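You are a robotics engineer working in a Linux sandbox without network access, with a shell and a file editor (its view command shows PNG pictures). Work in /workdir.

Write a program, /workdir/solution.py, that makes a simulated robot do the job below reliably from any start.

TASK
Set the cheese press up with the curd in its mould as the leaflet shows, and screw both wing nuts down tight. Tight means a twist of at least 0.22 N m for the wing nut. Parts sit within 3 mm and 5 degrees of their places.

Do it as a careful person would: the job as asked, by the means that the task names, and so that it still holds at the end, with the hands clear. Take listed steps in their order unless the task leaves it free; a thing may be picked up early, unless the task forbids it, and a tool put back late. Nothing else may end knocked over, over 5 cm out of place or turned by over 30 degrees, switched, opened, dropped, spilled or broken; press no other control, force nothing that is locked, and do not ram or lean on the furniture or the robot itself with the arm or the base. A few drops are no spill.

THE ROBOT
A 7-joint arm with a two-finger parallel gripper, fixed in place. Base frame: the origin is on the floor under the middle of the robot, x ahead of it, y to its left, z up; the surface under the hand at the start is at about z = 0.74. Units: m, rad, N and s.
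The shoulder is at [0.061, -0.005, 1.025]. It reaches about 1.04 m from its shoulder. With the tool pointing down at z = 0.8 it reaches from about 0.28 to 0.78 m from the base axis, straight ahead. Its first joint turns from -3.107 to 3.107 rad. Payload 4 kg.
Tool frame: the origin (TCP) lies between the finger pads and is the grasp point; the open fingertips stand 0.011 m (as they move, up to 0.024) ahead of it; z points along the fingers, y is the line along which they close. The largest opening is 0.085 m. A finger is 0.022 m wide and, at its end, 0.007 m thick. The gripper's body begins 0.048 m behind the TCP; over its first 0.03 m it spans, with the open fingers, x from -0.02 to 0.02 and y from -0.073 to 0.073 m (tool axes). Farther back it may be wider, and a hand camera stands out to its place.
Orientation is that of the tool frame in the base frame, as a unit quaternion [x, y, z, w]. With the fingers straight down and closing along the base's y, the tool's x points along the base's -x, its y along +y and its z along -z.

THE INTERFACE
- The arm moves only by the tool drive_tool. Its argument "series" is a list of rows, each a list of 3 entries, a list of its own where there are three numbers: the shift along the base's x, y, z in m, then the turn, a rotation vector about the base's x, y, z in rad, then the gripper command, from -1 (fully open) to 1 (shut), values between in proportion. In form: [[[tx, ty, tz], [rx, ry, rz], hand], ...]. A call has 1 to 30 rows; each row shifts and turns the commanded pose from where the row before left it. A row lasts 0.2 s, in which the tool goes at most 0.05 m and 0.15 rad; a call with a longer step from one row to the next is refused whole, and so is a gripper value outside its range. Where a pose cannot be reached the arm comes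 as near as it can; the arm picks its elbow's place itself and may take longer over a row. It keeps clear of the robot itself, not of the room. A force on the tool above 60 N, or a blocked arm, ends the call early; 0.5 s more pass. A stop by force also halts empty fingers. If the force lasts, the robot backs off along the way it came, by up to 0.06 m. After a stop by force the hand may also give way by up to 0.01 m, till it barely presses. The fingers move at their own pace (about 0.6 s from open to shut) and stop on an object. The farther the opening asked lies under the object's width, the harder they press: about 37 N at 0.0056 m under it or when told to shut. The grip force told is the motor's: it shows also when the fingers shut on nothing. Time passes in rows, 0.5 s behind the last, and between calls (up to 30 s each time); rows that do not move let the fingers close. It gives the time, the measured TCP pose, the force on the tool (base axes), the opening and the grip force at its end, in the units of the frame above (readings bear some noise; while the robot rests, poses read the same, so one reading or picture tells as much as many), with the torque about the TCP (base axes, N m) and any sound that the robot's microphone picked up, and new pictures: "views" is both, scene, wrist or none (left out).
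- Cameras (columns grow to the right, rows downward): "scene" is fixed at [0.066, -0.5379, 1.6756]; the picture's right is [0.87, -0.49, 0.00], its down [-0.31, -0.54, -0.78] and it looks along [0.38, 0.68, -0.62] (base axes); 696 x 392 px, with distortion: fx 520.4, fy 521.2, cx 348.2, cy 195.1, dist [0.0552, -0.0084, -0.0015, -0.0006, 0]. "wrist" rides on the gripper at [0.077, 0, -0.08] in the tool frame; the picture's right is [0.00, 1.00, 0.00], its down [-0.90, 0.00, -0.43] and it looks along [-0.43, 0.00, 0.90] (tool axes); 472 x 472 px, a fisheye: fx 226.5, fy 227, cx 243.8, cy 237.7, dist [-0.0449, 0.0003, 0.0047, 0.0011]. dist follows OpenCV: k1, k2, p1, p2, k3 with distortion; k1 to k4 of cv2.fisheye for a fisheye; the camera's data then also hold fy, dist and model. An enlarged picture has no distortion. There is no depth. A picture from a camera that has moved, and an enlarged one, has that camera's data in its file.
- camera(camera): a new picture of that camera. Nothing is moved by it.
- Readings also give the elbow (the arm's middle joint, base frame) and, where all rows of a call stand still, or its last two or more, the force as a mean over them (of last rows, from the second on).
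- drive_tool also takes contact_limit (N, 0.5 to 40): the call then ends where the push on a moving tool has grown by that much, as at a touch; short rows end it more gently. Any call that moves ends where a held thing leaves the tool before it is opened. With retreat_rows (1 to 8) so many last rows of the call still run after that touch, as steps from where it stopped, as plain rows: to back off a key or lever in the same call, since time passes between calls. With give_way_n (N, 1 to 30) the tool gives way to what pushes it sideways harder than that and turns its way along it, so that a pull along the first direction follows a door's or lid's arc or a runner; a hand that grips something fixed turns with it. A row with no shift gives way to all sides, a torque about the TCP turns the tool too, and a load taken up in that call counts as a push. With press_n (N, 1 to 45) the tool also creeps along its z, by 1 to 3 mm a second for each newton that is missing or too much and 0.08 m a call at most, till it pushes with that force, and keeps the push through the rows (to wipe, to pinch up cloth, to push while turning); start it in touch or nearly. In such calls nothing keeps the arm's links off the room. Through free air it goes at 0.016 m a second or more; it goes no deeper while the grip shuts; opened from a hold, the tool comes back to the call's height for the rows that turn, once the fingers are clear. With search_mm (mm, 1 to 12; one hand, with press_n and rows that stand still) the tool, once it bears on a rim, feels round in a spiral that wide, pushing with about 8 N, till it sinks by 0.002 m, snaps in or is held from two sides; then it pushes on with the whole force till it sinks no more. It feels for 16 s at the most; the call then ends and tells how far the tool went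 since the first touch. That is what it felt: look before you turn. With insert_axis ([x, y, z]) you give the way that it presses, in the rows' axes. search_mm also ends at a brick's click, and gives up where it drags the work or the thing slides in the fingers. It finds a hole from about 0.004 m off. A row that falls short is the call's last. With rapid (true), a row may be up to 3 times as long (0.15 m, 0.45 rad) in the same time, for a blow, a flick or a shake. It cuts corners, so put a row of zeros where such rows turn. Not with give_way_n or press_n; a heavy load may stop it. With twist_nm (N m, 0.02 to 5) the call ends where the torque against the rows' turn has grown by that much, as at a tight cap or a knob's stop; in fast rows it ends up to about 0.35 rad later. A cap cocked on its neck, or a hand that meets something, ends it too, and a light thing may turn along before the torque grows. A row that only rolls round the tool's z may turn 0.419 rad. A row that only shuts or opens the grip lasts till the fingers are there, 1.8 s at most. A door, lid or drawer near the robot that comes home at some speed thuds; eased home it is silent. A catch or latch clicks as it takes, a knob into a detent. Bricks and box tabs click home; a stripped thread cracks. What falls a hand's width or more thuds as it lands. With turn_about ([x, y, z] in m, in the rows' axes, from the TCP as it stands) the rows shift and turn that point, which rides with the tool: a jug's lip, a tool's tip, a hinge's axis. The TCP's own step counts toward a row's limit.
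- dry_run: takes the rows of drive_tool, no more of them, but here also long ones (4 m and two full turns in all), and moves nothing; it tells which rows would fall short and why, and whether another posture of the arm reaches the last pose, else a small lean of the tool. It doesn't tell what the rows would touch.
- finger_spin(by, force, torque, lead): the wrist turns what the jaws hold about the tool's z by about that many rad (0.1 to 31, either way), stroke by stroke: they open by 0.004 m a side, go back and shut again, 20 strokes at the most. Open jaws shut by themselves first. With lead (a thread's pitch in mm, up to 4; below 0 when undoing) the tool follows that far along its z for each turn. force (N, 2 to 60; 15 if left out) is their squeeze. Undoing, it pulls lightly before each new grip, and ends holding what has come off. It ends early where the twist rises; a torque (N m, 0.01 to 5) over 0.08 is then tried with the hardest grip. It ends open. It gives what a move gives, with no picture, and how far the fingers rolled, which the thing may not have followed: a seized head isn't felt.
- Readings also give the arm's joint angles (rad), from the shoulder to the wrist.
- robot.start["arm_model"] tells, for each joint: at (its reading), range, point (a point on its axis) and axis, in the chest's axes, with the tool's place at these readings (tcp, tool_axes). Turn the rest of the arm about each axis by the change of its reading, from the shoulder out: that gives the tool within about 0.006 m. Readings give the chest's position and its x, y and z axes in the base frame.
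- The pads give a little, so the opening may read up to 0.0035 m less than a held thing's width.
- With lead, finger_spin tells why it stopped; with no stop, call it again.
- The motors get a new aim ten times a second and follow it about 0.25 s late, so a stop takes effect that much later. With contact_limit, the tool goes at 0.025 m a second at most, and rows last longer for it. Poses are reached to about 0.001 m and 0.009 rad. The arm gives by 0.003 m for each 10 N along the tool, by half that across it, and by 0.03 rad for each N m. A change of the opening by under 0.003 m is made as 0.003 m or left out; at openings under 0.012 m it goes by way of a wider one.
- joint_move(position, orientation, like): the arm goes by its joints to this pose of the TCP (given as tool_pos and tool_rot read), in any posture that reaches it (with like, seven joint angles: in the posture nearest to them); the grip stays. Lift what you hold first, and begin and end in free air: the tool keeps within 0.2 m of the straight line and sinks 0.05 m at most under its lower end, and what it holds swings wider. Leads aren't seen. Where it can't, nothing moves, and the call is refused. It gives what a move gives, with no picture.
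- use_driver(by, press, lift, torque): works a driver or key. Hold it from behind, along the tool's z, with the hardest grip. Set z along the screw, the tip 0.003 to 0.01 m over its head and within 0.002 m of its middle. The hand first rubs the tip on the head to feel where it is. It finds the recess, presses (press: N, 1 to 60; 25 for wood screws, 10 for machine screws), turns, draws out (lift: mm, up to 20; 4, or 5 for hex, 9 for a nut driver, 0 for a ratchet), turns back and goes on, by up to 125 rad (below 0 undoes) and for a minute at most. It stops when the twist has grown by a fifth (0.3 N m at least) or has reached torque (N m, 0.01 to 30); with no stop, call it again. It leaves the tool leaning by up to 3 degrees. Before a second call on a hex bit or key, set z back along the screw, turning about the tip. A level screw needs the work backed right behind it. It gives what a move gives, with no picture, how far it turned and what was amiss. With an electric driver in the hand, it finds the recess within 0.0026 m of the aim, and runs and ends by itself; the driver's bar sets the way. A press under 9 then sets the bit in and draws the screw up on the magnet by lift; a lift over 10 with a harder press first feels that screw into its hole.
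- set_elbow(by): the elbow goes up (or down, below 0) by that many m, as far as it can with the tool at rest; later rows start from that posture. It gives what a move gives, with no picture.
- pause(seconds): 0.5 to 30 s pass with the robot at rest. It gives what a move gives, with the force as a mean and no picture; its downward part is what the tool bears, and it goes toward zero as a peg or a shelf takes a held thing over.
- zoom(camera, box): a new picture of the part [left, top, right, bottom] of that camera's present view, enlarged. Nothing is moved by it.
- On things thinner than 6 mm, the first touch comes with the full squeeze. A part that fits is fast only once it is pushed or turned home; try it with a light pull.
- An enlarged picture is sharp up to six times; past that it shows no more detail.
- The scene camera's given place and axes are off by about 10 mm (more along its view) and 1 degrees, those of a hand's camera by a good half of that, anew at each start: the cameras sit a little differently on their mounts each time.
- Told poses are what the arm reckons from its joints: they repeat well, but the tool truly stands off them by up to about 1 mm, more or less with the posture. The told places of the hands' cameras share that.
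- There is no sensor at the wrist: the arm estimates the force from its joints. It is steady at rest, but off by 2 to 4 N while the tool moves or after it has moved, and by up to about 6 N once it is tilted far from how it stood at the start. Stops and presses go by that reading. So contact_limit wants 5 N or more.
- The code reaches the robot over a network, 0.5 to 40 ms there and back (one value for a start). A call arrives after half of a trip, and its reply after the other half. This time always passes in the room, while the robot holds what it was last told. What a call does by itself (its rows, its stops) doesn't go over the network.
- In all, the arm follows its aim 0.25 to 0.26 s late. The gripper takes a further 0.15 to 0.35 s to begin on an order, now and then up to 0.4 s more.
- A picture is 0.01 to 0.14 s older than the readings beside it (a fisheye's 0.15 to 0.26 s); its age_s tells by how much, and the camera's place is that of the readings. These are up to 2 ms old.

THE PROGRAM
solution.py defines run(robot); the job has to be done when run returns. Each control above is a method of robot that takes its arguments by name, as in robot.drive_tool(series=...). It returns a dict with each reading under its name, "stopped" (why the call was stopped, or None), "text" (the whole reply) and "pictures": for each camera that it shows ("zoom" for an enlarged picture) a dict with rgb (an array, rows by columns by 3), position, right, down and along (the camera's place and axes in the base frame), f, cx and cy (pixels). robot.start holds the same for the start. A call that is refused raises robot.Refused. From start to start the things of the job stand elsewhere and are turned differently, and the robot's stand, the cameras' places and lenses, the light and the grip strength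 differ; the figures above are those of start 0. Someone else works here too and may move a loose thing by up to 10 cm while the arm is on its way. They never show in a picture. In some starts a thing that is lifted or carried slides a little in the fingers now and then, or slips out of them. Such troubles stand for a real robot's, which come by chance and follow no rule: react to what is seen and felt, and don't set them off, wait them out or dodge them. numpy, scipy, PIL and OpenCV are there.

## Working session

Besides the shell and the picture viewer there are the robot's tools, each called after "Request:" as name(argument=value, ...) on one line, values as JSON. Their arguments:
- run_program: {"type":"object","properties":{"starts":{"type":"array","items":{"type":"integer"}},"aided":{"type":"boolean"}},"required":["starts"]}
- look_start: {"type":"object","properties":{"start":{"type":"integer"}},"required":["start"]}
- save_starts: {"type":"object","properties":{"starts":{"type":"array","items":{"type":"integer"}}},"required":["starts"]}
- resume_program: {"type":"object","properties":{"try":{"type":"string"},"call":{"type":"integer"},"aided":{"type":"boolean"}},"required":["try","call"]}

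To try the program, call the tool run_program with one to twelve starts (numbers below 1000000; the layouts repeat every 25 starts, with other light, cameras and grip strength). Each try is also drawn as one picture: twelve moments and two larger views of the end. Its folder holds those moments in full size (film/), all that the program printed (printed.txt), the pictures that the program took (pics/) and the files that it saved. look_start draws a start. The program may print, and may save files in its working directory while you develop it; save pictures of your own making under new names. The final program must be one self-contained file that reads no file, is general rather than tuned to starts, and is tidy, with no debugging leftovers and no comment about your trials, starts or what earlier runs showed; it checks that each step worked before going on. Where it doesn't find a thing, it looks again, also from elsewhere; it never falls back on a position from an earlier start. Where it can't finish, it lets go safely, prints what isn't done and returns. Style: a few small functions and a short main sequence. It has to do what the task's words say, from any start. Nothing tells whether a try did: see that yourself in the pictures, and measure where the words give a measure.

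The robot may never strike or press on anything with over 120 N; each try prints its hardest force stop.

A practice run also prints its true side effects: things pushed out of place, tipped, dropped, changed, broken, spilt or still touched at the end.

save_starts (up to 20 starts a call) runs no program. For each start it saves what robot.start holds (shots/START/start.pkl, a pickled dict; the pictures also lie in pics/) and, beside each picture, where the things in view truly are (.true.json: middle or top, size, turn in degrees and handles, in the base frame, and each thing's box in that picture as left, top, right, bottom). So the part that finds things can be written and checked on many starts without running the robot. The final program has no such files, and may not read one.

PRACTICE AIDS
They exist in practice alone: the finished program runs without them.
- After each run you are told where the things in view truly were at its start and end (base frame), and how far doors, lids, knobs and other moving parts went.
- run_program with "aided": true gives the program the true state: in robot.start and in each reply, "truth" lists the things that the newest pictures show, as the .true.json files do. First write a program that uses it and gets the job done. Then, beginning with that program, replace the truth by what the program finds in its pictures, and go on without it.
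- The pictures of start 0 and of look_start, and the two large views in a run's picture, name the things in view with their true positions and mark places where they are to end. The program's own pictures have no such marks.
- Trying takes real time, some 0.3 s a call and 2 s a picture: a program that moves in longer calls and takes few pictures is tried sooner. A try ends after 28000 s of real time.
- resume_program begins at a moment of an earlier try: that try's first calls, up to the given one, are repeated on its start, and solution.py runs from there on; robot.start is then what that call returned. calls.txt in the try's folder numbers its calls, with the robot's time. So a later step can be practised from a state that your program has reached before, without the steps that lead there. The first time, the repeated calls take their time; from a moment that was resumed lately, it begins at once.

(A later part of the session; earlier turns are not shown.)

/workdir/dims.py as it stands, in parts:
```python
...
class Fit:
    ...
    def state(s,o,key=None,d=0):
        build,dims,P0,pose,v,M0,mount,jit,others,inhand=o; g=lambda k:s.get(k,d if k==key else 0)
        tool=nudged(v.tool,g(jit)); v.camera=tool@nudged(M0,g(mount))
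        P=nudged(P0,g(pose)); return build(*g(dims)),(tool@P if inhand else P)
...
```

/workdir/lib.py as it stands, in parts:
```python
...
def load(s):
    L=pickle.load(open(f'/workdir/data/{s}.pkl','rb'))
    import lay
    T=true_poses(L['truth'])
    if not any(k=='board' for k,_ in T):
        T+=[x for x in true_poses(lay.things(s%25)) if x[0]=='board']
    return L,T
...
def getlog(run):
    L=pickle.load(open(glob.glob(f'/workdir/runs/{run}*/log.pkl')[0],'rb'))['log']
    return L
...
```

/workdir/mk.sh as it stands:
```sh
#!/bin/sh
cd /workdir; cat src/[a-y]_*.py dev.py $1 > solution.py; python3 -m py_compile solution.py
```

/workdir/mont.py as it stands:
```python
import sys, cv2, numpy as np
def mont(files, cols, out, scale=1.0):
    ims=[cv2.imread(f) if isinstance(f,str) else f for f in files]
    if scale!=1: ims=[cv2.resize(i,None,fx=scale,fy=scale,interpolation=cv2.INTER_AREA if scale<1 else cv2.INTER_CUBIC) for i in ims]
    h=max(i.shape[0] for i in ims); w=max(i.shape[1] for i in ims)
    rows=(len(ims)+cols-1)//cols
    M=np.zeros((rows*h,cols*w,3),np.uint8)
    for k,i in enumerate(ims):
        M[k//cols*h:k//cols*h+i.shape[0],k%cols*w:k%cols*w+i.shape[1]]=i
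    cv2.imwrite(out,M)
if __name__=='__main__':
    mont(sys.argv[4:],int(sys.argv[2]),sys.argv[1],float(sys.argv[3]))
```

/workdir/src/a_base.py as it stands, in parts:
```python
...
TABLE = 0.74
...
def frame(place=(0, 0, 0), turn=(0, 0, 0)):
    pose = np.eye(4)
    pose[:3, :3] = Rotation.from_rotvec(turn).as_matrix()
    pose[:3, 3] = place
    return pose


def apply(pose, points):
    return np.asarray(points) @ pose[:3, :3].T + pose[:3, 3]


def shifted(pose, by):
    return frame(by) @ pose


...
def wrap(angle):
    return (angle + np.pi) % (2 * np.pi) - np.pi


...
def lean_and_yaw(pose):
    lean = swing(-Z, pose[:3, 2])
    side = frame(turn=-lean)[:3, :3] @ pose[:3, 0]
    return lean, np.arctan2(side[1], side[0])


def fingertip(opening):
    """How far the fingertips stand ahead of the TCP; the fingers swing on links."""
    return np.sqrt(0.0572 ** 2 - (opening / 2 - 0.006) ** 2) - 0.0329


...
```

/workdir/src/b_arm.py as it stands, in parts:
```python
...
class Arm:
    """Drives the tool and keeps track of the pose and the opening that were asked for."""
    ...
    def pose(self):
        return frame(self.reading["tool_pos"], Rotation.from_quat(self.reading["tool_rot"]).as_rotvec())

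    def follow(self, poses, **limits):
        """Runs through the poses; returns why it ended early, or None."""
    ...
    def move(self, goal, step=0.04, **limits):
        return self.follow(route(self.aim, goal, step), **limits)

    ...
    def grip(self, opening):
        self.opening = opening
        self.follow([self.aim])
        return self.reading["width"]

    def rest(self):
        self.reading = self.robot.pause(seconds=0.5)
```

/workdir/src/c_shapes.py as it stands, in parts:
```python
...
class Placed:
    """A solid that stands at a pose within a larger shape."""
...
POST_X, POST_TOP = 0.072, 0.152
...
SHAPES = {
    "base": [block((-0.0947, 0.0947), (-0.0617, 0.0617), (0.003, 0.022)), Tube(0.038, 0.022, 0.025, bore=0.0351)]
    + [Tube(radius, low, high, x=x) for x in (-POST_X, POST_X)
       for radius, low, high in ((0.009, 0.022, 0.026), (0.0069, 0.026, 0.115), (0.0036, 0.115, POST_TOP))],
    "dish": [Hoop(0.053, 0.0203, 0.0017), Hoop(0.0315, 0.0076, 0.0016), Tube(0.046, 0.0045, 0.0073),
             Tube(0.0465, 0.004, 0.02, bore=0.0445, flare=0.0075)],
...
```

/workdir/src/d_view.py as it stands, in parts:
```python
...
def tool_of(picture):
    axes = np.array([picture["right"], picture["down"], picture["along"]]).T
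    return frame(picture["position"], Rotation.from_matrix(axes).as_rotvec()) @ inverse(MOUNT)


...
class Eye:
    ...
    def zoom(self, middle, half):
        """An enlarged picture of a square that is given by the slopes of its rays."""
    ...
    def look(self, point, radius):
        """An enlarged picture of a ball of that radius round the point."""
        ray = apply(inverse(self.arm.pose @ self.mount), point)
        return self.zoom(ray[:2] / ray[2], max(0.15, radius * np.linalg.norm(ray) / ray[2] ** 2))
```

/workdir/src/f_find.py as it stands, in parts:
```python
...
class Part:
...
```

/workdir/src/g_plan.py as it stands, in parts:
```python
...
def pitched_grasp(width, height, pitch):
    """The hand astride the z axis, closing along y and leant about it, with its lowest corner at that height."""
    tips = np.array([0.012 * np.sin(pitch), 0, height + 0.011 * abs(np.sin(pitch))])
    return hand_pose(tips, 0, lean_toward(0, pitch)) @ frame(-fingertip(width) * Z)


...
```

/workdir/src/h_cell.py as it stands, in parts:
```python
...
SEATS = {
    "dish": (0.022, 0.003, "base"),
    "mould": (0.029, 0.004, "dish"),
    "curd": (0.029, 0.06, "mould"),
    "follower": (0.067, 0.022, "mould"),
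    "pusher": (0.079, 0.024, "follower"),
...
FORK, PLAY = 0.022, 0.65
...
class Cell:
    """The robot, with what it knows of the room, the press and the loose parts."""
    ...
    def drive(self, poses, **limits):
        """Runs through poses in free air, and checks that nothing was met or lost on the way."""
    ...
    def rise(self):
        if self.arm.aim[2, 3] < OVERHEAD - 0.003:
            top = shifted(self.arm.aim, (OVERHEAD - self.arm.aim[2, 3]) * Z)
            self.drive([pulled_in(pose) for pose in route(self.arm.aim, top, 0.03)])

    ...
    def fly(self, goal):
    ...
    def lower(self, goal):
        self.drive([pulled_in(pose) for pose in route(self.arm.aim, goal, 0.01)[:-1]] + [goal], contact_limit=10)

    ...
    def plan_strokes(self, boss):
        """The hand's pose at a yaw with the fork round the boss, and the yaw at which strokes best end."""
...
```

```bash
cd /workdir && ls runs | tail -5; grep -n 'washer' runs/023*/log.txt | cut -c1-170 | head -60; echo; awk '$1>=470' runs/023*/log.txt | cut -c1-200 | grep -v 'sight\|plan\|choose' | head -60
```

```text
019_start53
020_start53
021_start53
022_start53
023_start53
2: 39 survey base 0.73 dish 0.82 mould 0.82 curd 0.93 bar 0.91 follower 0.88 washer 0.91 washer 0.90 nut 0.65 nut 0.51 pusher 0.76 board 0.93 room 4065 mount [-2.8 -1.4 1
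81:231 choose washer  err [-1.2 -1.3  0.1] tilt 0/0
82:232   plan washer price 9.04 take 16/-18
83:235   sight washer 0.93 moved 0.4 err [-1.2 -1.6 -0.1] tilt 0/0
84:235   plan washer price 38.80 take 16/12
85:239   sight washer 0.78 moved 0.4 err [-1.4 -1.2 -0.1] tilt 0/0
86:244 !! check_hold the washer has left the fingers 0.54  [([0.659, 0.195, 0.744], 2), ([0.446, 0.023, 0.744], 0)]
87:244 choose washer  err [-6.3 -1.6 -0.1] tilt 0/2
88:245   plan washer price 38.79 take 16/12
89:249   sight washer 0.91 moved 4.5 err [-1.9 -1.9 -0.1] tilt 0/0
90:249   plan washer price 38.13 take 16/-18
91:253   sight washer 0.83 moved 0.6 err [-1.4 -1.5 -0.1] tilt 0/0
92:258 !! check_hold the washer has left the fingers 0.16  [([0.663, 0.2, 0.744], 0), ([0.446, 0.023, 0.744], 0)]
93:258 choose washer  err [-5.  -5.6 -0.1] tilt 0/0
94:259   plan washer price 38.06 take 16/-18
95:263   sight washer 0.94 moved 5.2 err [-2.2 -1.3 -0. ] tilt 0/0
96:263   plan washer price 38.47 take 16/-18
97:267   sight washer 0.83 moved 0.6 err [-2.3 -0.7 -0.2] tilt 0/0
100:277 !! check_hold the washer has left the fingers -0.02  [([0.666, 0.2, 0.744], 0), ([0.446, 0.023, 0.744], 0)]
101:277 choose washer  err [-133.3   -3.3   -8.9] tilt 0/0
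102:278   plan washer price 188.78 take 20/-112
103:283 !! sight the washer is not where it was -0.02 washer 0.00 washer 0.00 [([0.666, 0.2, 0.744], 0), ([0.446, 0.023, 0.744], 0)]
104:283 choose washer  err [-1.6 -0.6 -0. ] tilt 0/0
105:284   plan washer price 2.70 take 8/102
106:288   sight washer 0.91 moved 0.4 err [-1.5 -0.2 -0. ] tilt 0/0
107:288   plan washer price 2.70 take 8/102
108:292   sight washer 0.80 moved 0.7 err [-1.4 -0.9  0. ] tilt 0/0
112:301 !! check_hold the washer has left the fingers 0.03  [([0.666, 0.2, 0.744], 0), ([0.55, 0.138, 0.744], 0)]
113:301 choose washer  err [-19.8  61.    0.2] tilt 0/0
114:302   plan washer price 147.41 take 40/68
115:307   sight washer 0.00 washer 0.91 moved 63.8 err [-1.7 -0.2 -0. ] tilt 0/0
116:307   plan washer price 4.18 take 20/-105
117:310   sight washer 0.75 moved 0.2 err [-1.5 -0.2  0. ] tilt 0/0
118:310   plan washer price 4.16 take 20/-105
119:314   sight washer 0.57 moved 0.8 err [-0.9  0.2  0. ] tilt 0/0
128:349 choose washer washer 0.90 err [-1.9 -0.9  0. ] tilt 0/0
129:350   plan washer price 39.76 take 16/-18
130:353   sight washer 0.93 moved 0.6 err [-2.3 -1.4 -0.1] tilt 0/0
131:353   plan washer price 39.79 take 16/-18
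132:357   sight washer 0.84 moved 0.4 err [-2.1 -1.  -0.1] tilt 0/0
135:367 !! check_hold the washer has left the fingers 0.04  [([0.669, 0.2, 0.744], 0), ([0.531, 0.201, 0.877], 0)]
136:367 choose washer  err [-123.2  142.   -11.1] tilt 1/0
137:368   plan washer price 186.87 take 24/-125
138:374 !! sight the washer is not where it was 0.04 washer 0.00 washer 0.00 [([0.669, 0.2, 0.744], 0), ([0.531, 0.201, 0.877], 0)]
139:387 choose washer washer 0.91 err [-0.9 -0.6 -0.3] tilt 0/0
140:388   plan washer price 40.56 take 16/-18
141:391   sight washer 0.92 moved 0.5 err [-1.2 -0.9 -0. ] tilt 0/0
142:391   plan washer price 40.32 take 16/-18
143:395   sight washer 0.84 moved 0.4 err [-1.  -0.6 -0.1] tilt 0/0
146:405 !! check_hold the washer has left the fingers 0.04  [([0.671, 0.201, 0.744], 0), ([0.531, 0.201, 0.877], 0)]
147:405 choose washer  err [-128.1  141.7   -4.8] tilt 0/0
148:406   plan washer price 182.88 take 32/-126
149:411 !! sight the washer is not where it was 0.04 washer 0.00 washer 0.00 [([0.671, 0.201, 0.744], 0), ([0.531, 0.201, 0.877], 0)]
150:424 choose washer washer 0.91 err [-1.  -1.7 -0.3] tilt 0/0
151:425   plan washer price 40.90 take 16/-18
152:428   sight washer 0.93 moved 0.6 err [-1.5 -1.9 -0. ] tilt 0/0
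153:428   plan washer price 40.62 take 16/-18
154:432   sight washer 0.82 moved 0.8 err [-1.2 -1.2 -0.1] tilt 0/0
155:437 !! check_hold the washer has left the fingers 0.30  [([0.675, 0.203, 0.745], 5), ([0.531, 0.201, 0.877], 0)]
156:437 choose washer  err [-4.8 -3.5 -1.1] tilt 0/5

482   hold 0.75 slid [-0.2 -0.3 -0. ] [ 0.1  0.7 -0.3] err [ 0.3 -2.2  1. ] tilt 89/90
482   took w 42.1 g 18.6 [ 0.5  0.6 -0.   2.2  0.8  0.2  1.7]
487   hold 0.64 slid [-0.   0.1 -0.2] [ 0.1 -0.9  0. ] err [-1.1 -1.3 -0.6] tilt 1/1
487   line 0.69 [ -0.5  -0.9 -83.1] [ 1.1  0.5 -0. ]
491   hold 0.67 slid [ 0. -0.  0.] [-0.1  0.1 -0.3] err [-1.4 -0.8  0.1] tilt 0/0
491   line 0.66 [  0.    0.7 -11.8] [0.2 0.4 0. ]
495   put 78/97 [-0.4  1.3 -0.6  1.1 -0.6  1.7  2.2]
500   seat 0.71 [ 0.1 -0.8 -0.4] tilt 0.7 err [-1.1 -0.5 -0.9] tilt 1/0 press err [-1.7  0.4 -0. ] tilt 0/0
500 strokes [0.  0.  4.7] r 0.567
505    nuts [([0.532, 0.201, 0.9], -155.0, 0), ([0.542, 0.03, 0.748], -133.0, 90)]
507 stroke None [-0.03, 0.09, 0.07] [1.3, 0.1, 0.2] -1.67 890.30
511    nuts [([0.532, 0.201, 0.899], 129.0, 0), ([0.542, 0.03, 0.748], -133.0, 90)]
513    STOP drive_tool stopped in row 15: the torque grew by the amount asked; the commanded pose is now the measured one [1.5, 0.4, 0.2]
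513 stroke stopped in row 15: the torque grew by the amount asked; the commanded pose is now the measured one [-0.1, 0.0, -0.04] [1.5, 0.4, 0.2] 0.18 904.80
514 rest [-0.09, 0.01, -0.04] [1.3, 0.4, 0.3] 0.18
515 rest [-0.11, 0.0, -0.05] [1.2, 0.5, 0.4] 0.18
516 rest [-0.1, 0.01, -0.05] [1.2, 0.5, 0.2] 0.18
518    nuts [([0.532, 0.201, 0.899], 68.0, 0), ([0.542, 0.03, 0.748], -133.0, 90)]
519 again None [-0.23, 0.08, 0.12] -0.32
521    nuts [([0.532, 0.201, 0.899], 39.0, 0), ([0.542, 0.03, 0.748], -133.0, 90)]
525    nuts [([0.532, 0.201, 0.899], 38.0, 0), ([0.542, 0.03, 0.748], -133.0, 90)]
539   hold 0.72 slid [-0.2 -0.4 -0.2] [ 0.2 -0.4 -0.2] err [ 0.3 -3.1  1. ] tilt 90/90
539   took w 42.1 g 18.7 [0.6 0.8 0.2 2.1 1.6 0.4 0.4]
544   hold 0.76 slid [ 0.1 -0.1  0.1] [-0.1  0.3 -0. ] err [-0.8 -1.1 -2.8] tilt 0/1
544   line 0.74 [  0.4  -1.2 -79.4] [-0.3 -0.3 -0.1]
548   hold 0.74 slid [0.1 0.1 0.1] [-0.2  0.3 -0.3] err [-1.5 -1.4 -2.5] tilt 0/1
548   line 0.73 [  0.3  -0.9 -11.7] [-0.3 -0.  -0. ]
552   put 53/98 [-0.   1.2 -0.7  0.7 -0.2  1.7  1.9]
557   seat 0.68 [-0.2 -0.3 -1.8] tilt 0.7 err [-1.5 -0.3 -2.4] tilt 1/0 press err [-1.8  0.3 -0. ] tilt 0/0
557 strokes [0.  0.  4.7] r 0.642
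562    nuts [([0.532, 0.201, 0.899], 38.0, 0), ([0.544, 0.344, 0.9], -134.0, 0)]
564 stroke None [-0.15, -0.12, 0.14] [-0.3, 1.2, -1.3] -1.98 991.90
568    nuts [([0.532, 0.201, 0.899], 38.0, 0), ([0.544, 0.344, 0.899], 129.0, 0)]
570 stroke None [-0.1, 0.07, 0.08] [2.3, 2.3, -0.5] -1.97 1008.50
574    nuts [([0.532, 0.201, 0.899], 38.0, 0), ([0.544, 0.344, 0.899], -52.0, 0)]
576 stroke None [0.07, 0.09, 0.21] [2.8, 1.2, -0.5] -1.98 1024.80
580    nuts [([0.532, 0.201, 0.899], 38.0, 0), ([0.544, 0.344, 0.898], 128.0, 0)]
582    STOP drive_tool stopped in row 4: the torque grew by the amount asked; the commanded pose is now the measured one [1.7, 0.9, -1.5]
582 stroke stopped in row 4: the torque grew by the amount asked; the commanded pose is now the measured one [-0.19, 0.12, 0.08] [1.7, 0.9, -1.5] 1.15 1036.40
583 rest [-0.2, 0.13, 0.08] [1.7, 1.0, -1.4] 1.15
584 rest [-0.22, 0.14, 0.08] [1.7, 1.1, -1.4] 1.15
585 rest [-0.22, 0.13, 0.07] [1.7, 1.1, -1.5] 1.15
587    nuts [([0.532, 0.201, 0.899], 38.0, 0), ([0.544, 0.344, 0.898], 128.0, 0)]
588 again None [-0.28, 0.11, 0.03] 0.64
590    nuts [([0.532, 0.201, 0.899], 38.0, 0), ([0.544, 0.344, 0.898], 118.0, 0)]
594    nuts [([0.532, 0.201, 0.899], 38.0, 0), ([0.544, 0.344, 0.898], 118.0, 0)]
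```

View /workdir/start0/pics/000_scene.png

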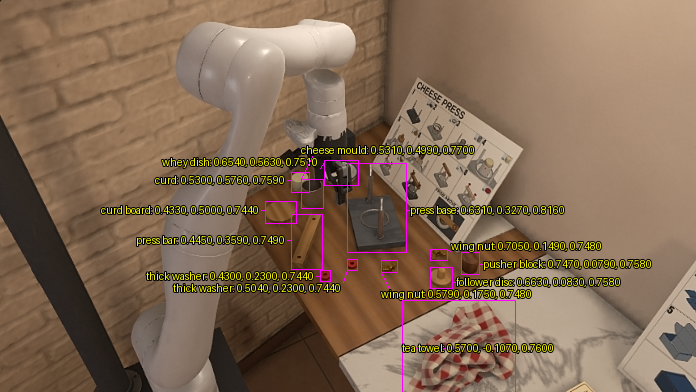

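```bash
cd /workdir && sed -n '236,246p;250,260p' runs/023*/calls.txt | cut -c1-330; sed -n '81,160p' runs/023*/log.txt | grep -v 'plan\|sight\|choose' | cut -c1-200; cat ov.py lib.py
```

```text
236 406.5 s drive_tool
237 413.5 s drive_tool
238 414.5 s pause
239 414.5 s zoom
240 416.7 s drive_tool
241 418.6 s drive_tool
242 420.4 s drive_tool
243 421.4 s pause
244 421.4 s zoom
245 423.3 s drive_tool
246 427.4 s drive_tool
250 433.8 s drive_tool
251 440.8 s drive_tool
252 441.8 s pause
253 441.8 s zoom
254 444.0 s drive_tool
255 445.9 s drive_tool
256 447.2 s drive_tool
257 448.3 s pause
258 448.3 s zoom
259 450.6 s drive_tool
260 454.6 s drive_tool
244 !! check_hold the washer has left the fingers 0.54  [([0.659, 0.195, 0.744], 2), ([0.446, 0.023, 0.744], 0)]
258 !! check_hold the washer has left the fingers 0.16  [([0.663, 0.2, 0.744], 0), ([0.446, 0.023, 0.744], 0)]
272   hold 0.81 slid [-2.5 -0.4  8.4] [-0.1 -0.3 -0. ] err [-4.9 -0.6 -8.4] tilt 0/0
272   took w 17.3 g 0.0 [ 0.2  0.9 -0.2  1.5  0.5  0.6 -0.8]
277 !! check_hold the washer has left the fingers -0.02  [([0.666, 0.2, 0.744], 0), ([0.446, 0.023, 0.744], 0)]
297   hold 0.79 slid [-0.2 -0.3 -0.2] [-0.1 -0.1 -0. ] err [-1.8 -1.1  0.4] tilt 0/0
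297   took w 25.9 g 19.2 [-0.5  0.8 -0.7  2.   0.6  0.6  1.3]
299    STOP drive_tool stopped in row 7: the held thing left the tool; the commanded pose is now the measured one [-0.3, 0.4, 2.3]
301 !! check_hold the washer has left the fingers 0.03  [([0.666, 0.2, 0.744], 0), ([0.55, 0.138, 0.744], 0)]
319   hold 0.76 slid [-0.1 -0.1 -0.1] [-0.3 -0.3  0.1] err [-0.4  0.2  0.2] tilt 0/0
319   took w 25.9 g 19.0 [-0.1  0.8 -0.2  1.7 -0.4  0.6 -1.3]
324   hold 0.76 slid [ 0.  -0.  -0.1] [-0.1  0.8  0. ] err [ 0.4 -0.4  0.5] tilt 1/1
324   line 0.74 [  0.1  -0.  -89.4] [ 0.9 -0.5 -0.1]
328   hold 0.75 slid [ 0. -0. -0.] [-0.1  0.2  0. ] err [0.2 0.2 0.4] tilt 0/1
328   line 0.68 [ -0.2   0.5 -26.3] [ 0.2 -0.  -0.1]
332   put 21/-132 [ 0.1  0.4 -0.1  1.8 -0.4  0.8 -1.9]
337   seat 0.76 [ 0.6 -0.1 -0.4] tilt 0.6 err [-0.3 -0.2 -0.5] tilt 1/0 press err [-1.5 -0.  -0. ] tilt 0/0
362   hold 0.82 slid [-3.1 -0.9 10.5] [-0.2 -0.6 -0.1] err [ -5.9  -1.3 -10.9] tilt 1/0
362   took w 17.5 g 0.0 [ 0.3  0.9 -0.2  1.4  0.5  0.6 -0.7]
367 !! check_hold the washer has left the fingers 0.04  [([0.669, 0.2, 0.744], 0), ([0.531, 0.201, 0.877], 0)]
400   hold 0.78 slid [-1.3 -0.8  4.5] [-0.2 -0.  -0. ] err [-3.9 -1.1 -4.6] tilt 0/0
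400   took w 17.5 g 0.2 [ 0.4  0.9  0.   1.4  0.2  0.6 -0.5]
405 !! check_hold the washer has left the fingers 0.04  [([0.671, 0.201, 0.744], 0), ([0.531, 0.201, 0.877], 0)]
437 !! check_hold the washer has left the fingers 0.30  [([0.675, 0.203, 0.745], 5), ([0.531, 0.201, 0.877], 0)]
from lib import *
L=getlog(sys.argv[1]); ims=[]; sc=float(os.environ.get('S',1.05))
for n in map(int,sys.argv[3:]):
    e=[x for x in L if x['n']<=n][-1]; nx=after(L,e); v=view_of(e); items=[]
    if e['held']:
        h=(nx['held'] or e['held'])[1]; items=[(SHAPES[e['held'][0]],v.tool@h)]
    else:
        items=[(SHAPES[k],P) for k,P in nx['loose']]
    im=overlay(v,items if not os.environ.get('RAW') else [],scale=sc)
    if not os.environ.get('RAW'):
        c=cv2.resize(v.clear,im.shape[:2]); im[cv2.Canny((c*255).astype(np.uint8),50,100)>0]=(255,0,255)
    cv2.putText(im,str(e['n']),(5,20),0,.6,(255,255,255),2); ims.append(im)
mont(ims,int(sys.argv[2]),'pics/m.png')
import glob,pickle,time,sys,os
for _f in sorted(glob.glob('/workdir/src/[a-y]_*.py')): exec(compile(open(_f).read(),_f,'exec'))
from mont import mont
np.set_printoptions(precision=2,suppress=True,linewidth=170)
NAMES={'press base':'base','whey dish':'dish','cheese mould':'mould','curd':'curd','follower disc':'follower','pusher block':'pusher','press bar':'bar','thick washer':'washer','wing nut':'nut','curd board':'board'}
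HEIGHT={'base':.152,'dish':.022,'mould':.06,'curd':.038,'follower':.036,'pusher':.036,'bar':.018,'washer':.008,'board':.008}
def true_poses(truth):
    out=[]
    for t in truth:
        k=NAMES.get(t['name'])
        if not k: continue
        c=np.array(t['centre']); yaw=np.radians(t['yaw'])
        if k=='nut': P=frame(c,yaw*Z)@frame(turn=np.pi/2*X)@frame(-.0115*Z)
        else: P=frame(c-HEIGHT[k]/2*Z,yaw*Z)
        out.append((k,P))
    return out
def load(s):
    L=pickle.load(open(f'/workdir/data/{s}.pkl','rb'))
    import lay
    T=true_poses(L['truth'])
    if not any(k=='board' for k,_ in T):
        T+=[x for x in true_poses(lay.things(s%25)) if x[0]=='board']
    return L,T
def overlay(view,items,others=(),scale=1,crop=None):
    im=view.raw['rgb'][...,::-1].copy()
    if scale!=1: im=cv2.resize(im,None,fx=scale,fy=scale,interpolation=cv2.INTER_CUBIC)
    for shape,pose in items:
        e=visible_edges(shape,pose,view,others)
        for u in view.pixels(apply(pose,e[:,:3])): cv2.circle(im,tuple(int(round(((a+.5)*scale-.5)*16)) for a in u),12,(0,255,0),-1,cv2.LINE_AA,4)
    return im
def getlog(run):
    L=pickle.load(open(glob.glob(f'/workdir/runs/{run}*/log.pkl')[0],'rb'))['log']
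    return L
def view_of(e,mount=None): return View(e['pic'],e['mount'] if mount is None else mount,e['width'])
def after(L,e):
    return L[min(len(L)-1,[x['n'] for x in L].index(e['n'])+1)]
```

```bash
cd /workdir && S=0.9 python3 ov.py 023 3 235 239 244 253 258 272 && python3 - <<'E'
from lib import *
L=getlog('023')
for n in (239,244,253,258,272,297,319):
    e=[x for x in L if x['n']<=n][-1]; T=tool_of(e['pic'])
    w=[t['centre'] for t in e['truth'] if t['name']=='thick washer']
    tips=apply(T,[[x,y*.0125,fingertip(.025)] for x in(-.011,.011) for y in(-1,1)])
    print(n,T[:3,3],'lowest tip z',(tips[:,2].min()-TABLE)*1e3,tips.mean(0)*1e3,w,e['width'])
E
```

```text
239 [0.64 0.19 0.83] lowest tip z 61.23582078128453 [648.94 190.88 804.35] [[0.654, 0.195, 0.744], [0.446, 0.023, 0.744]] 0.0451
244 [0.65 0.19 0.77] lowest tip z 5.310695789490838 [656.89 195.42 748.43] [[0.659, 0.195, 0.744], [0.446, 0.023, 0.744]] 0.0167
253 [0.65 0.19 0.83] lowest tip z 60.08725692345318 [652.19 193.95 803.14] [[0.659, 0.196, 0.744], [0.446, 0.023, 0.744]] 0.0448
258 [0.66 0.2  0.77] lowest tip z 6.1205203859010515 [662.07 195.5  749.27] [[0.663, 0.2, 0.744], [0.446, 0.023, 0.744]] 0.0173
272 [0.66 0.2  0.77] lowest tip z 5.47043806083003 [665.42 199.34 748.55] [[0.666, 0.2, 0.744], [0.446, 0.023, 0.744]] 0.0173
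297 [0.45 0.02 0.77] lowest tip z 1.9093484727258359 [444.25  24.15 743.52] [[0.666, 0.2, 0.744], [0.446, 0.023, 0.744]] 0.0259
319 [0.55 0.13 0.77] lowest tip z 1.1205144392810729 [549.22 142.72 744.95] [[0.666, 0.2, 0.744], [0.55, 0.138, 0.744]] 0.0259
```

View /workdir/pics/m.png

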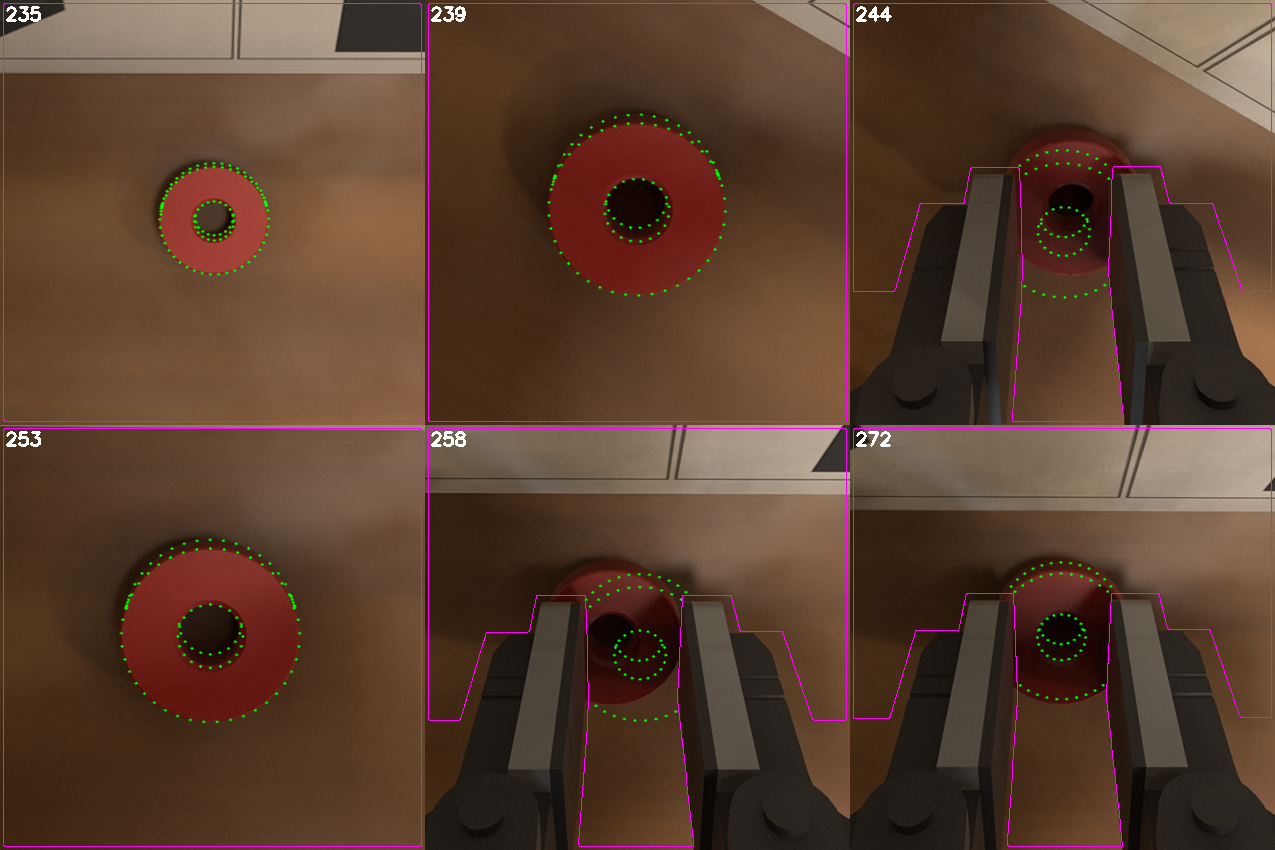

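```bash
cd /workdir && cat > x_probe.py <<'E'
def run(robot):
    s=robot.start
    print(s['tool_pos'],s['wrist_force'],s['wrist_torque'],s['width']); print(s['text'][:600])
    r=robot.pause(seconds=1); print(r['tool_pos'],r['wrist_force'],r['wrist_torque'])
    p=robot.zoom(camera='scene',box=[260,100,500,260])
    for k in range(4):
        r=robot.drive_tool(series=[[[0,0,0.004],[0,0,0],-0.06]]+[[[0,0,0],[0,0,0],-0.06]]*3); print(r['tool_pos'],r['wrist_force'],r['wrist_torque'])
E
./mk.sh x_probe.py
```

```text
(no output)
```

Request:
resume_program(try="023_start53", call=241, aided=true)

```text
start 53: the program ran to its end; ended at 425 s after 6 calls; force stops 0; side effects: none; picture: runs/024_start53/film.png
truly, at the start (base frame, m): press base middle [0.538, 0.272, 0.816], turned -95.0 degrees; whey dish middle [0.723, 0.544, 0.751], turned 171.0 degrees; cheese mould middle [0.527, 0.546, 0.77], turned 35.0 degrees; curd middle [0.408, 0.247, 0.759], turned -4.0 degrees; follower disc middle [0.602, 0.125, 0.758], turned -12.0 degrees; pusher block middle [0.498, 0.098, 0.758], turned -154.0 degrees; press bar middle [0.347, 0.247, 0.749], turned 92.0 degrees; thick washer middle [0.654, 0.195, 0.744], turned -173.0 degrees; thick washer middle [0.446, 0.023, 0.744], turned 180.0 degrees; wing nut middle [0.414, 0.16, 0.748], turned -100.0 degrees; wing nut middle [0.542, 0.03, 0.748], turned -133.0 degrees; tea towel middle [0.519, -0.157, 0.76], its own corners [[0.36, -0.169, 0.741], [0.51, -0.219, 0.741], [0.615, -0.072, 0.741], [0.563, -0.111, 0.768]], 20% lying open; blue mailer left inner wall middle [0.459, -0.353, 0.741], turned to -0.0 degrees (shut 90.0, open 0.0); blue mailer left wall top middle [0.459, -0.388,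 0.741], turned to -0.0 degrees (shut 90.0, open 0.0); fudge box middle [0.635, -0.345, 0.75], turned -2.0 degrees
truly, at the end (base frame, m): press base middle [0.538, 0.272, 0.816], turned -95.0 degrees; whey dish middle [0.538, 0.273, 0.773], turned 104.0 degrees; cheese mould middle [0.539, 0.274, 0.799], turned 64.0 degrees; follower disc middle [0.538, 0.273, 0.825], turned -1.0 degrees; pusher block middle [0.539, 0.274, 0.837], turned -96.0 degrees; press bar middle [0.538, 0.271, 0.864], turned -95.0 degrees; thick washer middle [0.654, 0.195, 0.744], turned -173.0 degrees; thick washer middle [0.446, 0.023, 0.744], turned 180.0 degrees; wing nut middle [0.414, 0.16, 0.748], turned -100.0 degrees; wing nut middle [0.542, 0.03, 0.748], turned -133.0 degrees; cheese press leaflet middle [0.786, 0.239, 0.873], turned -90.0 degrees; curd board middle [0.383, 0.45, 0.744], turned 90.0 degrees; tea towel middle [0.519, -0.157, 0.76], its own corners [[0.36, -0.169, 0.741], [0.51, -0.219, 0.741], [0.615, -0.072, 0.741], [0.563, -0.111, 0.768]], 20% lying open
truly, parts that move: blue mailer left inner wall turns from 90 (shut) to 0 (open) degrees: -0 at the start, -0 to -0 on the way, -0 at the end; blue mailer left wall top turns from 90 (shut) to 0 (open) degrees: -0 at the start, -0 to -0 on the way, -0 at the end
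[0.6502, 0.1919, 0.7679] [0.7, 1.2, 1.0] [-0.18, 0.01, 0.17] 0.0451
time: 418.6
tool_pos: [0.6502, 0.1919, 0.7679]
tool_rot: [0.956, 0.259, 0.132, -0.036]
wrist_force: [0.7, 1.2, 1.0]
wrist_torque: [-0.18, 0.01, 0.17]
width: 0.0451
gripper_force: 0.1
joint angles: [0.038, 0.93, -0.426, 1.496, 0.529, 0.546, -0.154]
elbow: [0.3961, 0.007, 1.2791]
joints allow a turn about the tool's z of: [4.014, -3.665]
chest position: [0.0001, 0.0001, 1.0248]
chest axes: [[1.0, 0.0, 0.0], [0.0, 1.0, 0.0], [0.0, 0.0, 1.0]]
[0.6501, 0.1918, 0.7679] [0.7, 1.3, 1.1] [-0.18, 0.01, 0.18]
[0.6504, 0.1922, 0.7718] [-0.3, -0.2, 0.8] [0.05, -0.11, 0.09]
[0.6498, 0.1924, 0.7759] [0.7, -0.7, -0.8] [0.15, -0.04, 0.11]
[0.6503, 0.1917, 0.7793] [0.1, 0.0, -0.5] [0.0, -0.09, 0.13]
[0.65, 0.1919, 0.7835] [0.0, 0.8, 0.4] [-0.11, -0.03, 0.11]
```

```bash
cd /workdir && cat > x_probe.py <<'E'
def run(robot):
    def show(tag,r): print(tag,r['tool_pos'],r['wrist_force'],r['wrist_torque'],r['width'],r['gripper_force'],r['stopped'])
    def go(dz,op,n=1,**k): return robot.drive_tool(series=[[[0,0,dz],[0,0,0],1-2*op/.085]]*n,**k)
    for op in (.036,.030,.026,.023,.017):
        show(op,go(0,op))
        p=robot.zoom(camera='wrist',box=[170,190,320,340]); print([t for t in p['truth'] if t['name']=='thick washer'][0]['centre'])
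E
./mk.sh x_probe.py
```

```text
(no output)
```

Request:
resume_program(try="023_start53", call=241, aided=true)

```text
start 53: the program ran to its end; ended at 425 s after 10 calls; force stops 0; side effects: press washer0 is still touched; picture: runs/025_start53/film.png
truly, at the start (base frame, m): press base middle [0.538, 0.272, 0.816], turned -95.0 degrees; whey dish middle [0.723, 0.544, 0.751], turned 171.0 degrees; cheese mould middle [0.527, 0.546, 0.77], turned 35.0 degrees; curd middle [0.408, 0.247, 0.759], turned -4.0 degrees; follower disc middle [0.602, 0.125, 0.758], turned -12.0 degrees; pusher block middle [0.498, 0.098, 0.758], turned -154.0 degrees; press bar middle [0.347, 0.247, 0.749], turned 92.0 degrees; thick washer middle [0.654, 0.195, 0.744], turned -173.0 degrees; thick washer middle [0.446, 0.023, 0.744], turned 180.0 degrees; wing nut middle [0.414, 0.16, 0.748], turned -100.0 degrees; wing nut middle [0.542, 0.03, 0.748], turned -133.0 degrees; tea towel middle [0.519, -0.157, 0.76], its own corners [[0.36, -0.169, 0.741], [0.51, -0.219, 0.741], [0.615, -0.072, 0.741], [0.563, -0.111, 0.768]], 20% lying open; blue mailer left inner wall middle [0.459, -0.353, 0.741], turned to -0.0 degrees (shut 90.0, open 0.0); blue mailer left wall top middle [0.459, -0.388, 0.741], turned to -0.0 degrees (shut 90.0, open 0.0); fudge box middle [0.635, -0.345, 0.75], turned -2.0 degrees
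truly, at the end (base frame, m): press base middle [0.538, 0.272, 0.816], turned -95.0 degrees; whey dish middle [0.538, 0.273, 0.773], turned 104.0 degrees; cheese mould middle [0.539, 0.274, 0.799], turned 64.0 degrees; follower disc middle [0.538, 0.273, 0.825], turned -1.0 degrees; pusher block middle [0.539, 0.274, 0.837], turned -96.0 degrees; press bar middle [0.538, 0.271, 0.864], turned -95.0 degrees; thick washer middle [0.664, 0.198, 0.744], turned -169.0 degrees; thick washer middle [0.446, 0.023, 0.744], turned 180.0 degrees; wing nut middle [0.414, 0.16, 0.748], turned -100.0 degrees; wing nut middle [0.542, 0.03, 0.748], turned -133.0 degrees; cheese press leaflet middle [0.786, 0.239, 0.873], turned -90.0 degrees; curd board middle [0.383, 0.45, 0.744], turned 90.0 degrees; tea towel middle [0.519, -0.157, 0.76], its own corners [[0.36, -0.169, 0.741], [0.51, -0.219, 0.741], [0.615, -0.072, 0.741], [0.563, -0.111, 0.768]], 20% lying open
truly, parts that move: blue mailer left inner wall turns from 90 (shut) to 0 (open) degrees: -0 at the start, -0 to -0 on the way, -0 at the end; blue mailer left wall top turns from 90 (shut) to 0 (open) degrees: -0 at the start, -0 to -0 on the way, -0 at the end
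0.036 [0.6501, 0.1919, 0.7679] [0.9, -0.9, 0.0] [0.12, 0.0, 0.2] 0.0359 0.2 None
[0.654, 0.195, 0.744]
0.03 [0.6501, 0.1919, 0.7678] [1.5, -0.6, 0.1] [0.1, 0.09, 0.22] 0.03 0.1 None
[0.654, 0.195, 0.744]
0.026 [0.6501, 0.1919, 0.7678] [1.7, -0.6, 0.3] [0.08, 0.11, 0.22] 0.0259 0.1 None
[0.654, 0.195, 0.744]
0.023 [0.6501, 0.1914, 0.768] [0.4, 0.1, 2.3] [0.04, 0.06, 0.2] 0.0243 0.1 None
[0.658, 0.196, 0.744]
0.017 [0.6502, 0.1927, 0.7694] [0.5, -0.2, 4.2] [0.05, 0.04, 0.23] 0.0173 0.1 None
[0.664, 0.198, 0.744]
```

```bash
cd /workdir && cat > x_probe.py <<'E'
def run(robot):
    def show(tag,r): print(tag,r['tool_pos'],r['wrist_force'],r['wrist_torque'],r['width'],r['gripper_force'],r['stopped'])
    def go(dz,op,n=1,dx=0,**k): return robot.drive_tool(series=[[[dx,0,dz],[0,0,0],1-2*op/.085]]*n,**k)
    show('a',go(0,.032))
    for k in range(8):
        r=go(-.0007,.032); show('down',r)
        if r['wrist_force'][2]>5: break
    show('up',go(.0012,.032))
    for op in (.017,):
        show(op,go(0,op))
        p=robot.zoom(camera='wrist',box=[170,190,320,340]); print([t for t in p['truth'] if t['name']=='thick washer'][0]['centre'])
    show('lift',go(.01,.017,3))
    p=robot.zoom(camera='wrist',box=[170,190,320,340]); print([t for t in p['truth'] if t['name']=='thick washer'][0]['centre'])
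E
./mk.sh x_probe.py
```

```text
(no output)
```

Request:
resume_program(try="023_start53", call=241, aided=true)

```text
start 53: the program ran to its end; ended at 429 s after 14 calls; force stops 0; side effects: press washer0 is still touched; picture: runs/026_start53/film.png
truly, at the start (base frame, m): press base middle [0.538, 0.272, 0.816], turned -95.0 degrees; whey dish middle [0.723, 0.544, 0.751], turned 171.0 degrees; cheese mould middle [0.527, 0.546, 0.77], turned 35.0 degrees; curd middle [0.408, 0.247, 0.759], turned -4.0 degrees; follower disc middle [0.602, 0.125, 0.758], turned -12.0 degrees; pusher block middle [0.498, 0.098, 0.758], turned -154.0 degrees; press bar middle [0.347, 0.247, 0.749], turned 92.0 degrees; thick washer middle [0.654, 0.195, 0.744], turned -173.0 degrees; thick washer middle [0.446, 0.023, 0.744], turned 180.0 degrees; wing nut middle [0.414, 0.16, 0.748], turned -100.0 degrees; wing nut middle [0.542, 0.03, 0.748], turned -133.0 degrees; tea towel middle [0.519, -0.157, 0.76], its own corners [[0.36, -0.169, 0.741], [0.51, -0.219, 0.741], [0.615, -0.072, 0.741], [0.563, -0.111, 0.768]], 20% lying open; blue mailer left inner wall middle [0.459, -0.353, 0.741], turned to -0.0 degrees (shut 90.0, open 0.0); blue mailer left wall top middle [0.459, -0.388, 0.741], turned to -0.0 degrees (shut 90.0, open 0.0); fudge box middle [0.635, -0.345, 0.75], turned -2.0 degrees
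truly, at the end (base frame, m): press base middle [0.538, 0.272, 0.816], turned -95.0 degrees; whey dish middle [0.538, 0.273, 0.773], turned 104.0 degrees; cheese mould middle [0.539, 0.274, 0.799], turned 64.0 degrees; follower disc middle [0.538, 0.273, 0.825], turned -1.0 degrees; pusher block middle [0.539, 0.274, 0.837], turned -96.0 degrees; press bar middle [0.538, 0.271, 0.864], turned -95.0 degrees; thick washer middle [0.654, 0.194, 0.773], turned -173.0 degrees; thick washer middle [0.446, 0.023, 0.744], turned 180.0 degrees; wing nut middle [0.414, 0.16, 0.748], turned -100.0 degrees; wing nut middle [0.542, 0.03, 0.748], turned -133.0 degrees; cheese press leaflet middle [0.786, 0.239, 0.873], turned -90.0 degrees; tea towel middle [0.519, -0.157, 0.76], its own corners [[0.36, -0.169, 0.741], [0.51, -0.219, 0.741], [0.615, -0.072, 0.741], [0.563, -0.111, 0.768]], 20% lying open; curd board middle [0.383, 0.45, 0.744], turned 90.0 degrees
truly, parts that move: blue mailer left inner wall turns from 90 (shut) to 0 (open) degrees: -0 at the start, -0 to -0 on the way, -0 at the end; blue mailer left wall top turns from 90 (shut) to 0 (open) degrees: -0 at the start, -0 to -0 on the way, -0 at the end
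a [0.6501, 0.1919, 0.7679] [0.9, -0.9, 0.0] [0.12, 0.0, 0.2] 0.0321 0.2 None
down [0.6502, 0.192, 0.7668] [0.8, -0.6, 0.7] [0.07, -0.01, 0.18] 0.0321 0.1 None
down [0.6502, 0.1918, 0.7657] [1.3, -0.8, 0.0] [0.11, 0.03, 0.22] 0.0321 0.0 None
down [0.6502, 0.1919, 0.7658] [1.4, -0.9, -0.2] [0.12, 0.03, 0.24] 0.0321 0.0 None
down [0.65, 0.192, 0.7648] [1.3, -0.3, -0.3] [0.04, 0.06, 0.22] 0.0321 0.0 None
down [0.6499, 0.1919, 0.7636] [0.8, 0.8, 0.4] [-0.12, 0.06, 0.19] 0.0321 0.2 None
down [0.6499, 0.192, 0.7637] [0.8, 0.9, 0.4] [-0.12, 0.04, 0.19] 0.0321 0.1 None
down [0.6502, 0.192, 0.7635] [1.1, 0.7, 1.9] [-0.11, 0.08, 0.19] 0.0324 0.1 None
down [0.6502, 0.1919, 0.7635] [0.4, 0.3, 4.1] [-0.08, 0.13, 0.18] 0.0324 0.1 None
up [0.6502, 0.1919, 0.7635] [0.7, 0.6, 3.4] [-0.11, 0.11, 0.19] 0.0324 0.4 None
0.017 [0.6503, 0.192, 0.764] [-0.2, 0.3, 2.9] [-0.07, -0.07, 0.17] 0.0257 22.5 None
[0.655, 0.195, 0.744]
lift [0.6502, 0.1917, 0.7934] [1.1, 0.5, 0.4] [-0.23, 0.11, 0.16] 0.0257 22.2 None
[0.654, 0.194, 0.773]
```

```bash
cd /workdir && cat > x_probe.py <<'E'
def run(robot):
    arm=Arm(robot); arm.opening=.026
    arm.move(shifted(arm.aim,.06*Z))
    for place,yaw in (((.62,.09),0.3),((.40,.06),0.)):
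      for pitch in (0,16,32,-16):
        T=frame([*place,TABLE],yaw*Z)@pitched_grasp(.026,0,np.radians(pitch))
        arm.move(shifted(T,.05*Z)); arm.move(shifted(T,.004*Z),.01)
        why=arm.move(shifted(T,-.008*Z),.001,contact_limit=5); arm.rest()
        P=arm.pose; tips=apply(P,[[x,y*.0165,fingertip(.026)] for x in(-.011,.011) for y in(-1,1)])
        print(place,pitch,bool(why),'lowest %.1f'%((tips[:,2].min()-TABLE)*1e3),arm.reading['wrist_force'])
        arm.move(shifted(arm.aim,.05*Z))
E
./mk.sh x_probe.py
```

```text
(no output)
```

Request:
resume_program(try="023_start53", call=241, aided=true)

```text
start 53: the program ran to its end; ended at 485 s after 42 calls; force stops 0; side effects: none; picture: runs/027_start53/film.png
truly, at the start (base frame, m): press base middle [0.538, 0.272, 0.816], turned -95.0 degrees; whey dish middle [0.723, 0.544, 0.751], turned 171.0 degrees; cheese mould middle [0.527, 0.546, 0.77], turned 35.0 degrees; curd middle [0.408, 0.247, 0.759], turned -4.0 degrees; follower disc middle [0.602, 0.125, 0.758], turned -12.0 degrees; pusher block middle [0.498, 0.098, 0.758], turned -154.0 degrees; press bar middle [0.347, 0.247, 0.749], turned 92.0 degrees; thick washer middle [0.654, 0.195, 0.744], turned -173.0 degrees; thick washer middle [0.446, 0.023, 0.744], turned 180.0 degrees; wing nut middle [0.414, 0.16, 0.748], turned -100.0 degrees; wing nut middle [0.542, 0.03, 0.748], turned -133.0 degrees; tea towel middle [0.519, -0.157, 0.76], its own corners [[0.36, -0.169, 0.741], [0.51, -0.219, 0.741], [0.615, -0.072, 0.741], [0.563, -0.111, 0.768]], 20% lying open; blue mailer left inner wall middle [0.459, -0.353, 0.741], turned to -0.0 degrees (shut 90.0, open 0.0); blue mailer left wall top middle [0.459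, -0.388, 0.741], turned to -0.0 degrees (shut 90.0, open 0.0); fudge box middle [0.635, -0.345, 0.75], turned -2.0 degrees
truly, at the end (base frame, m): press base middle [0.538, 0.272, 0.816], turned -95.0 degrees; whey dish middle [0.538, 0.273, 0.773], turned 104.0 degrees; cheese mould middle [0.539, 0.274, 0.799], turned 64.0 degrees; follower disc middle [0.538, 0.273, 0.825], turned -1.0 degrees; pusher block middle [0.539, 0.274, 0.837], turned -96.0 degrees; press bar middle [0.538, 0.271, 0.864], turned -95.0 degrees; thick washer middle [0.654, 0.195, 0.744], turned -173.0 degrees; thick washer middle [0.446, 0.023, 0.744], turned 180.0 degrees; wing nut middle [0.414, 0.16, 0.748], turned -100.0 degrees; wing nut middle [0.542, 0.03, 0.748], turned -133.0 degrees; tea towel middle [0.519, -0.157, 0.76], its own corners [[0.36, -0.169, 0.741], [0.51, -0.219, 0.741], [0.615, -0.072, 0.741], [0.563, -0.111, 0.768]], 20% lying open; curd board middle [0.383, 0.45, 0.744], turned 90.0 degrees; cheese press leaflet middle [0.786, 0.239, 0.873], turned -90.0 degrees; blue mailer left inner wall middle [0.459, -0.353, 0.741], turned to -0.0 degrees (shut 90.0, open 0.0)
truly, parts that move: blue mailer left inner wall turns from 90 (shut) to 0 (open) degrees: -0 at the start, -0 to -0 on the way, -0 at the end; blue mailer left wall top turns from 90 (shut) to 0 (open) degrees: -0 at the start, -0 to -0 on the way, -0 at the end
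(0.62, 0.09) 0 True lowest -1.6 [-0.3, 0.4, 1.9]
(0.62, 0.09) 16 True lowest -1.9 [1.8, 0.7, 2.5]
(0.62, 0.09) 32 True lowest -1.9 [1.0, 0.1, 1.6]
(0.62, 0.09) -16 True lowest -1.2 [0.1, 0.7, 1.4]
(0.4, 0.06) 0 True lowest -1.0 [0.3, 0.0, 1.8]
(0.4, 0.06) 16 True lowest -0.8 [0.0, 0.0, 1.0]
(0.4, 0.06) 32 True lowest 25.5 [0.1, -0.3, 1.5]
(0.4, 0.06) -16 True lowest -1.2 [-0.2, 0.3, 1.0]
```

```bash
cd /workdir && cat > state.py <<'E'
"""python3 state.py run call > file : constants that restore a Cell at that moment"""
from lib import *
import base64,zlib
D=pickle.load(open(glob.glob(f'/workdir/runs/{sys.argv[1]}*/log.pkl')[0],'rb')); L=D['log']; n=int(sys.argv[2])
e=[x for x in L if x['n']>=n][0]
S=dict(room=D['room'].astype(np.float32).tolist(),mount=e['mount'].tolist(),press=e['press'][0].tolist(),count=e['press'][1],loose=[(k,P.tolist()) for k,P in e['loose']],held=e['held'] and (e['held'][0],e['held'][1].tolist()))
lens={k:(v if k!='rgb' else None) for k,v in [x for x in L if 'dist' in x['pic'] and x['pic'].get('model')][0]['pic'].items()} if 0 else None
print('import base64,zlib,json\nS=json.loads(zlib.decompress(base64.b64decode(%r)))'%base64.b64encode(zlib.compress(__import__('json').dumps(S).encode())))
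print('''
def restore(robot):
    robot.start['pictures']=dict(robot.start.get('pictures') or {}); robot.start['pictures']['wrist']=robot.r.camera(camera='wrist')['pictures']['wrist']
    c=Cell(robot); STATE['cell']=c; c.room=np.array(S['room']).reshape(-1,3); c.eye.mount=np.array(S['mount']); c.press=Part('base',np.array(S['press']))
    for name,side in (('dish',0),('mould',0),('curd',0),('follower',0),('pusher',0),('bar',0),('washer',-1),('washer',1),('nut',-1)):
        if len(c.press.shape)<S['count']:
            c.centres[name]=np.zeros(3); c.press.shape=c.press.shape+[Placed(s,frame([side*POST_X,0,SEATS[name][0]])) for s in SHAPES[name]]
    c.loose=[Part(k,np.array(P)) for k,P in S['loose']]; c.arm.opening=robot.start['width']
    return c
''')
E
python3 state.py 023 558 > x_state.py
cat x_state.py > x_probe.py; cat >> x_probe.py <<'E'
def _run(robot):
    c=restore(robot); arm=c.arm; nut=c.loose[-1] if c.loose[-1].name=='nut' else [p for p in c.loose if p.name=='nut'][0]
    def truth(tag):
        c.eye.look(c.press.place+.1*Z,.14); print(tag,[(t['name'][:5],t['centre'],t['yaw']) for t in STATE['truth'] if t['name'] in('wing nut','press base')])
    fork,end=c.plan_strokes(apply(c.press.pose,[POST_X,0,POST_TOP]))
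    yaw=end+PLAY+(np.arctan2(nut.pose[1,0],nut.pose[0,0])-end-PLAY)%np.pi
    arm.grip(.06); c.fly(fork(yaw)); c.lower(fork(yaw)); tight=False
    for k in range(16):
        arm.grip(FORK); t0=arm.reading['wrist_torque'][2]
        while yaw>end and arm.follow([fork(y) for y in np.linspace(yaw,end,int((yaw-end)/.13)+2)[1:]],twist_nm=.3):
            yaw=end+(lean_and_yaw(arm.pose)[1]-end+.5)%(2*np.pi)-.5; t1=arm.reading['wrist_torque'][2]
            arm.follow([fork(yaw+.12)]*2); t2=arm.reading['wrist_torque'][2]
            tight=arm.follow([fork(y) for y in yaw+np.arange(.1,-.4,-.02)],twist_nm=.45)
            print(' stop',k,'at %.0f'%np.degrees(yaw-end),t0,t1,t2,arm.reading['wrist_torque'][2],bool(tight),'%.0f'%np.degrees(wrap(lean_and_yaw(arm.pose)[1]-yaw)))
            if tight: break
            yaw-=.4
        if tight: break
        print(k,t0,arm.reading['wrist_torque'][2],end='; ')
        last=min(yaw,end); arm.grip(.06); yaw=last+PLAY+np.pi
        c.drive([fork(y) for y in np.linspace(last,yaw,30)])
    truth('tight'); print('call',STATE['n'])
    y=lean_and_yaw(arm.pose)[1]
    for k in range(8):
        y-=.05; arm.follow([fork(y)]*3); truth('%.2f %s w%.1f'%(arm.reading['wrist_torque'][2],arm.reading['wrist_force'],arm.reading['width']*1e3))
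    arm.follow([fork(y+.1)]); arm.grip(.06); c.rise(); truth('end')
E
./mk.sh x_probe.py
```

```text
(no output)
```

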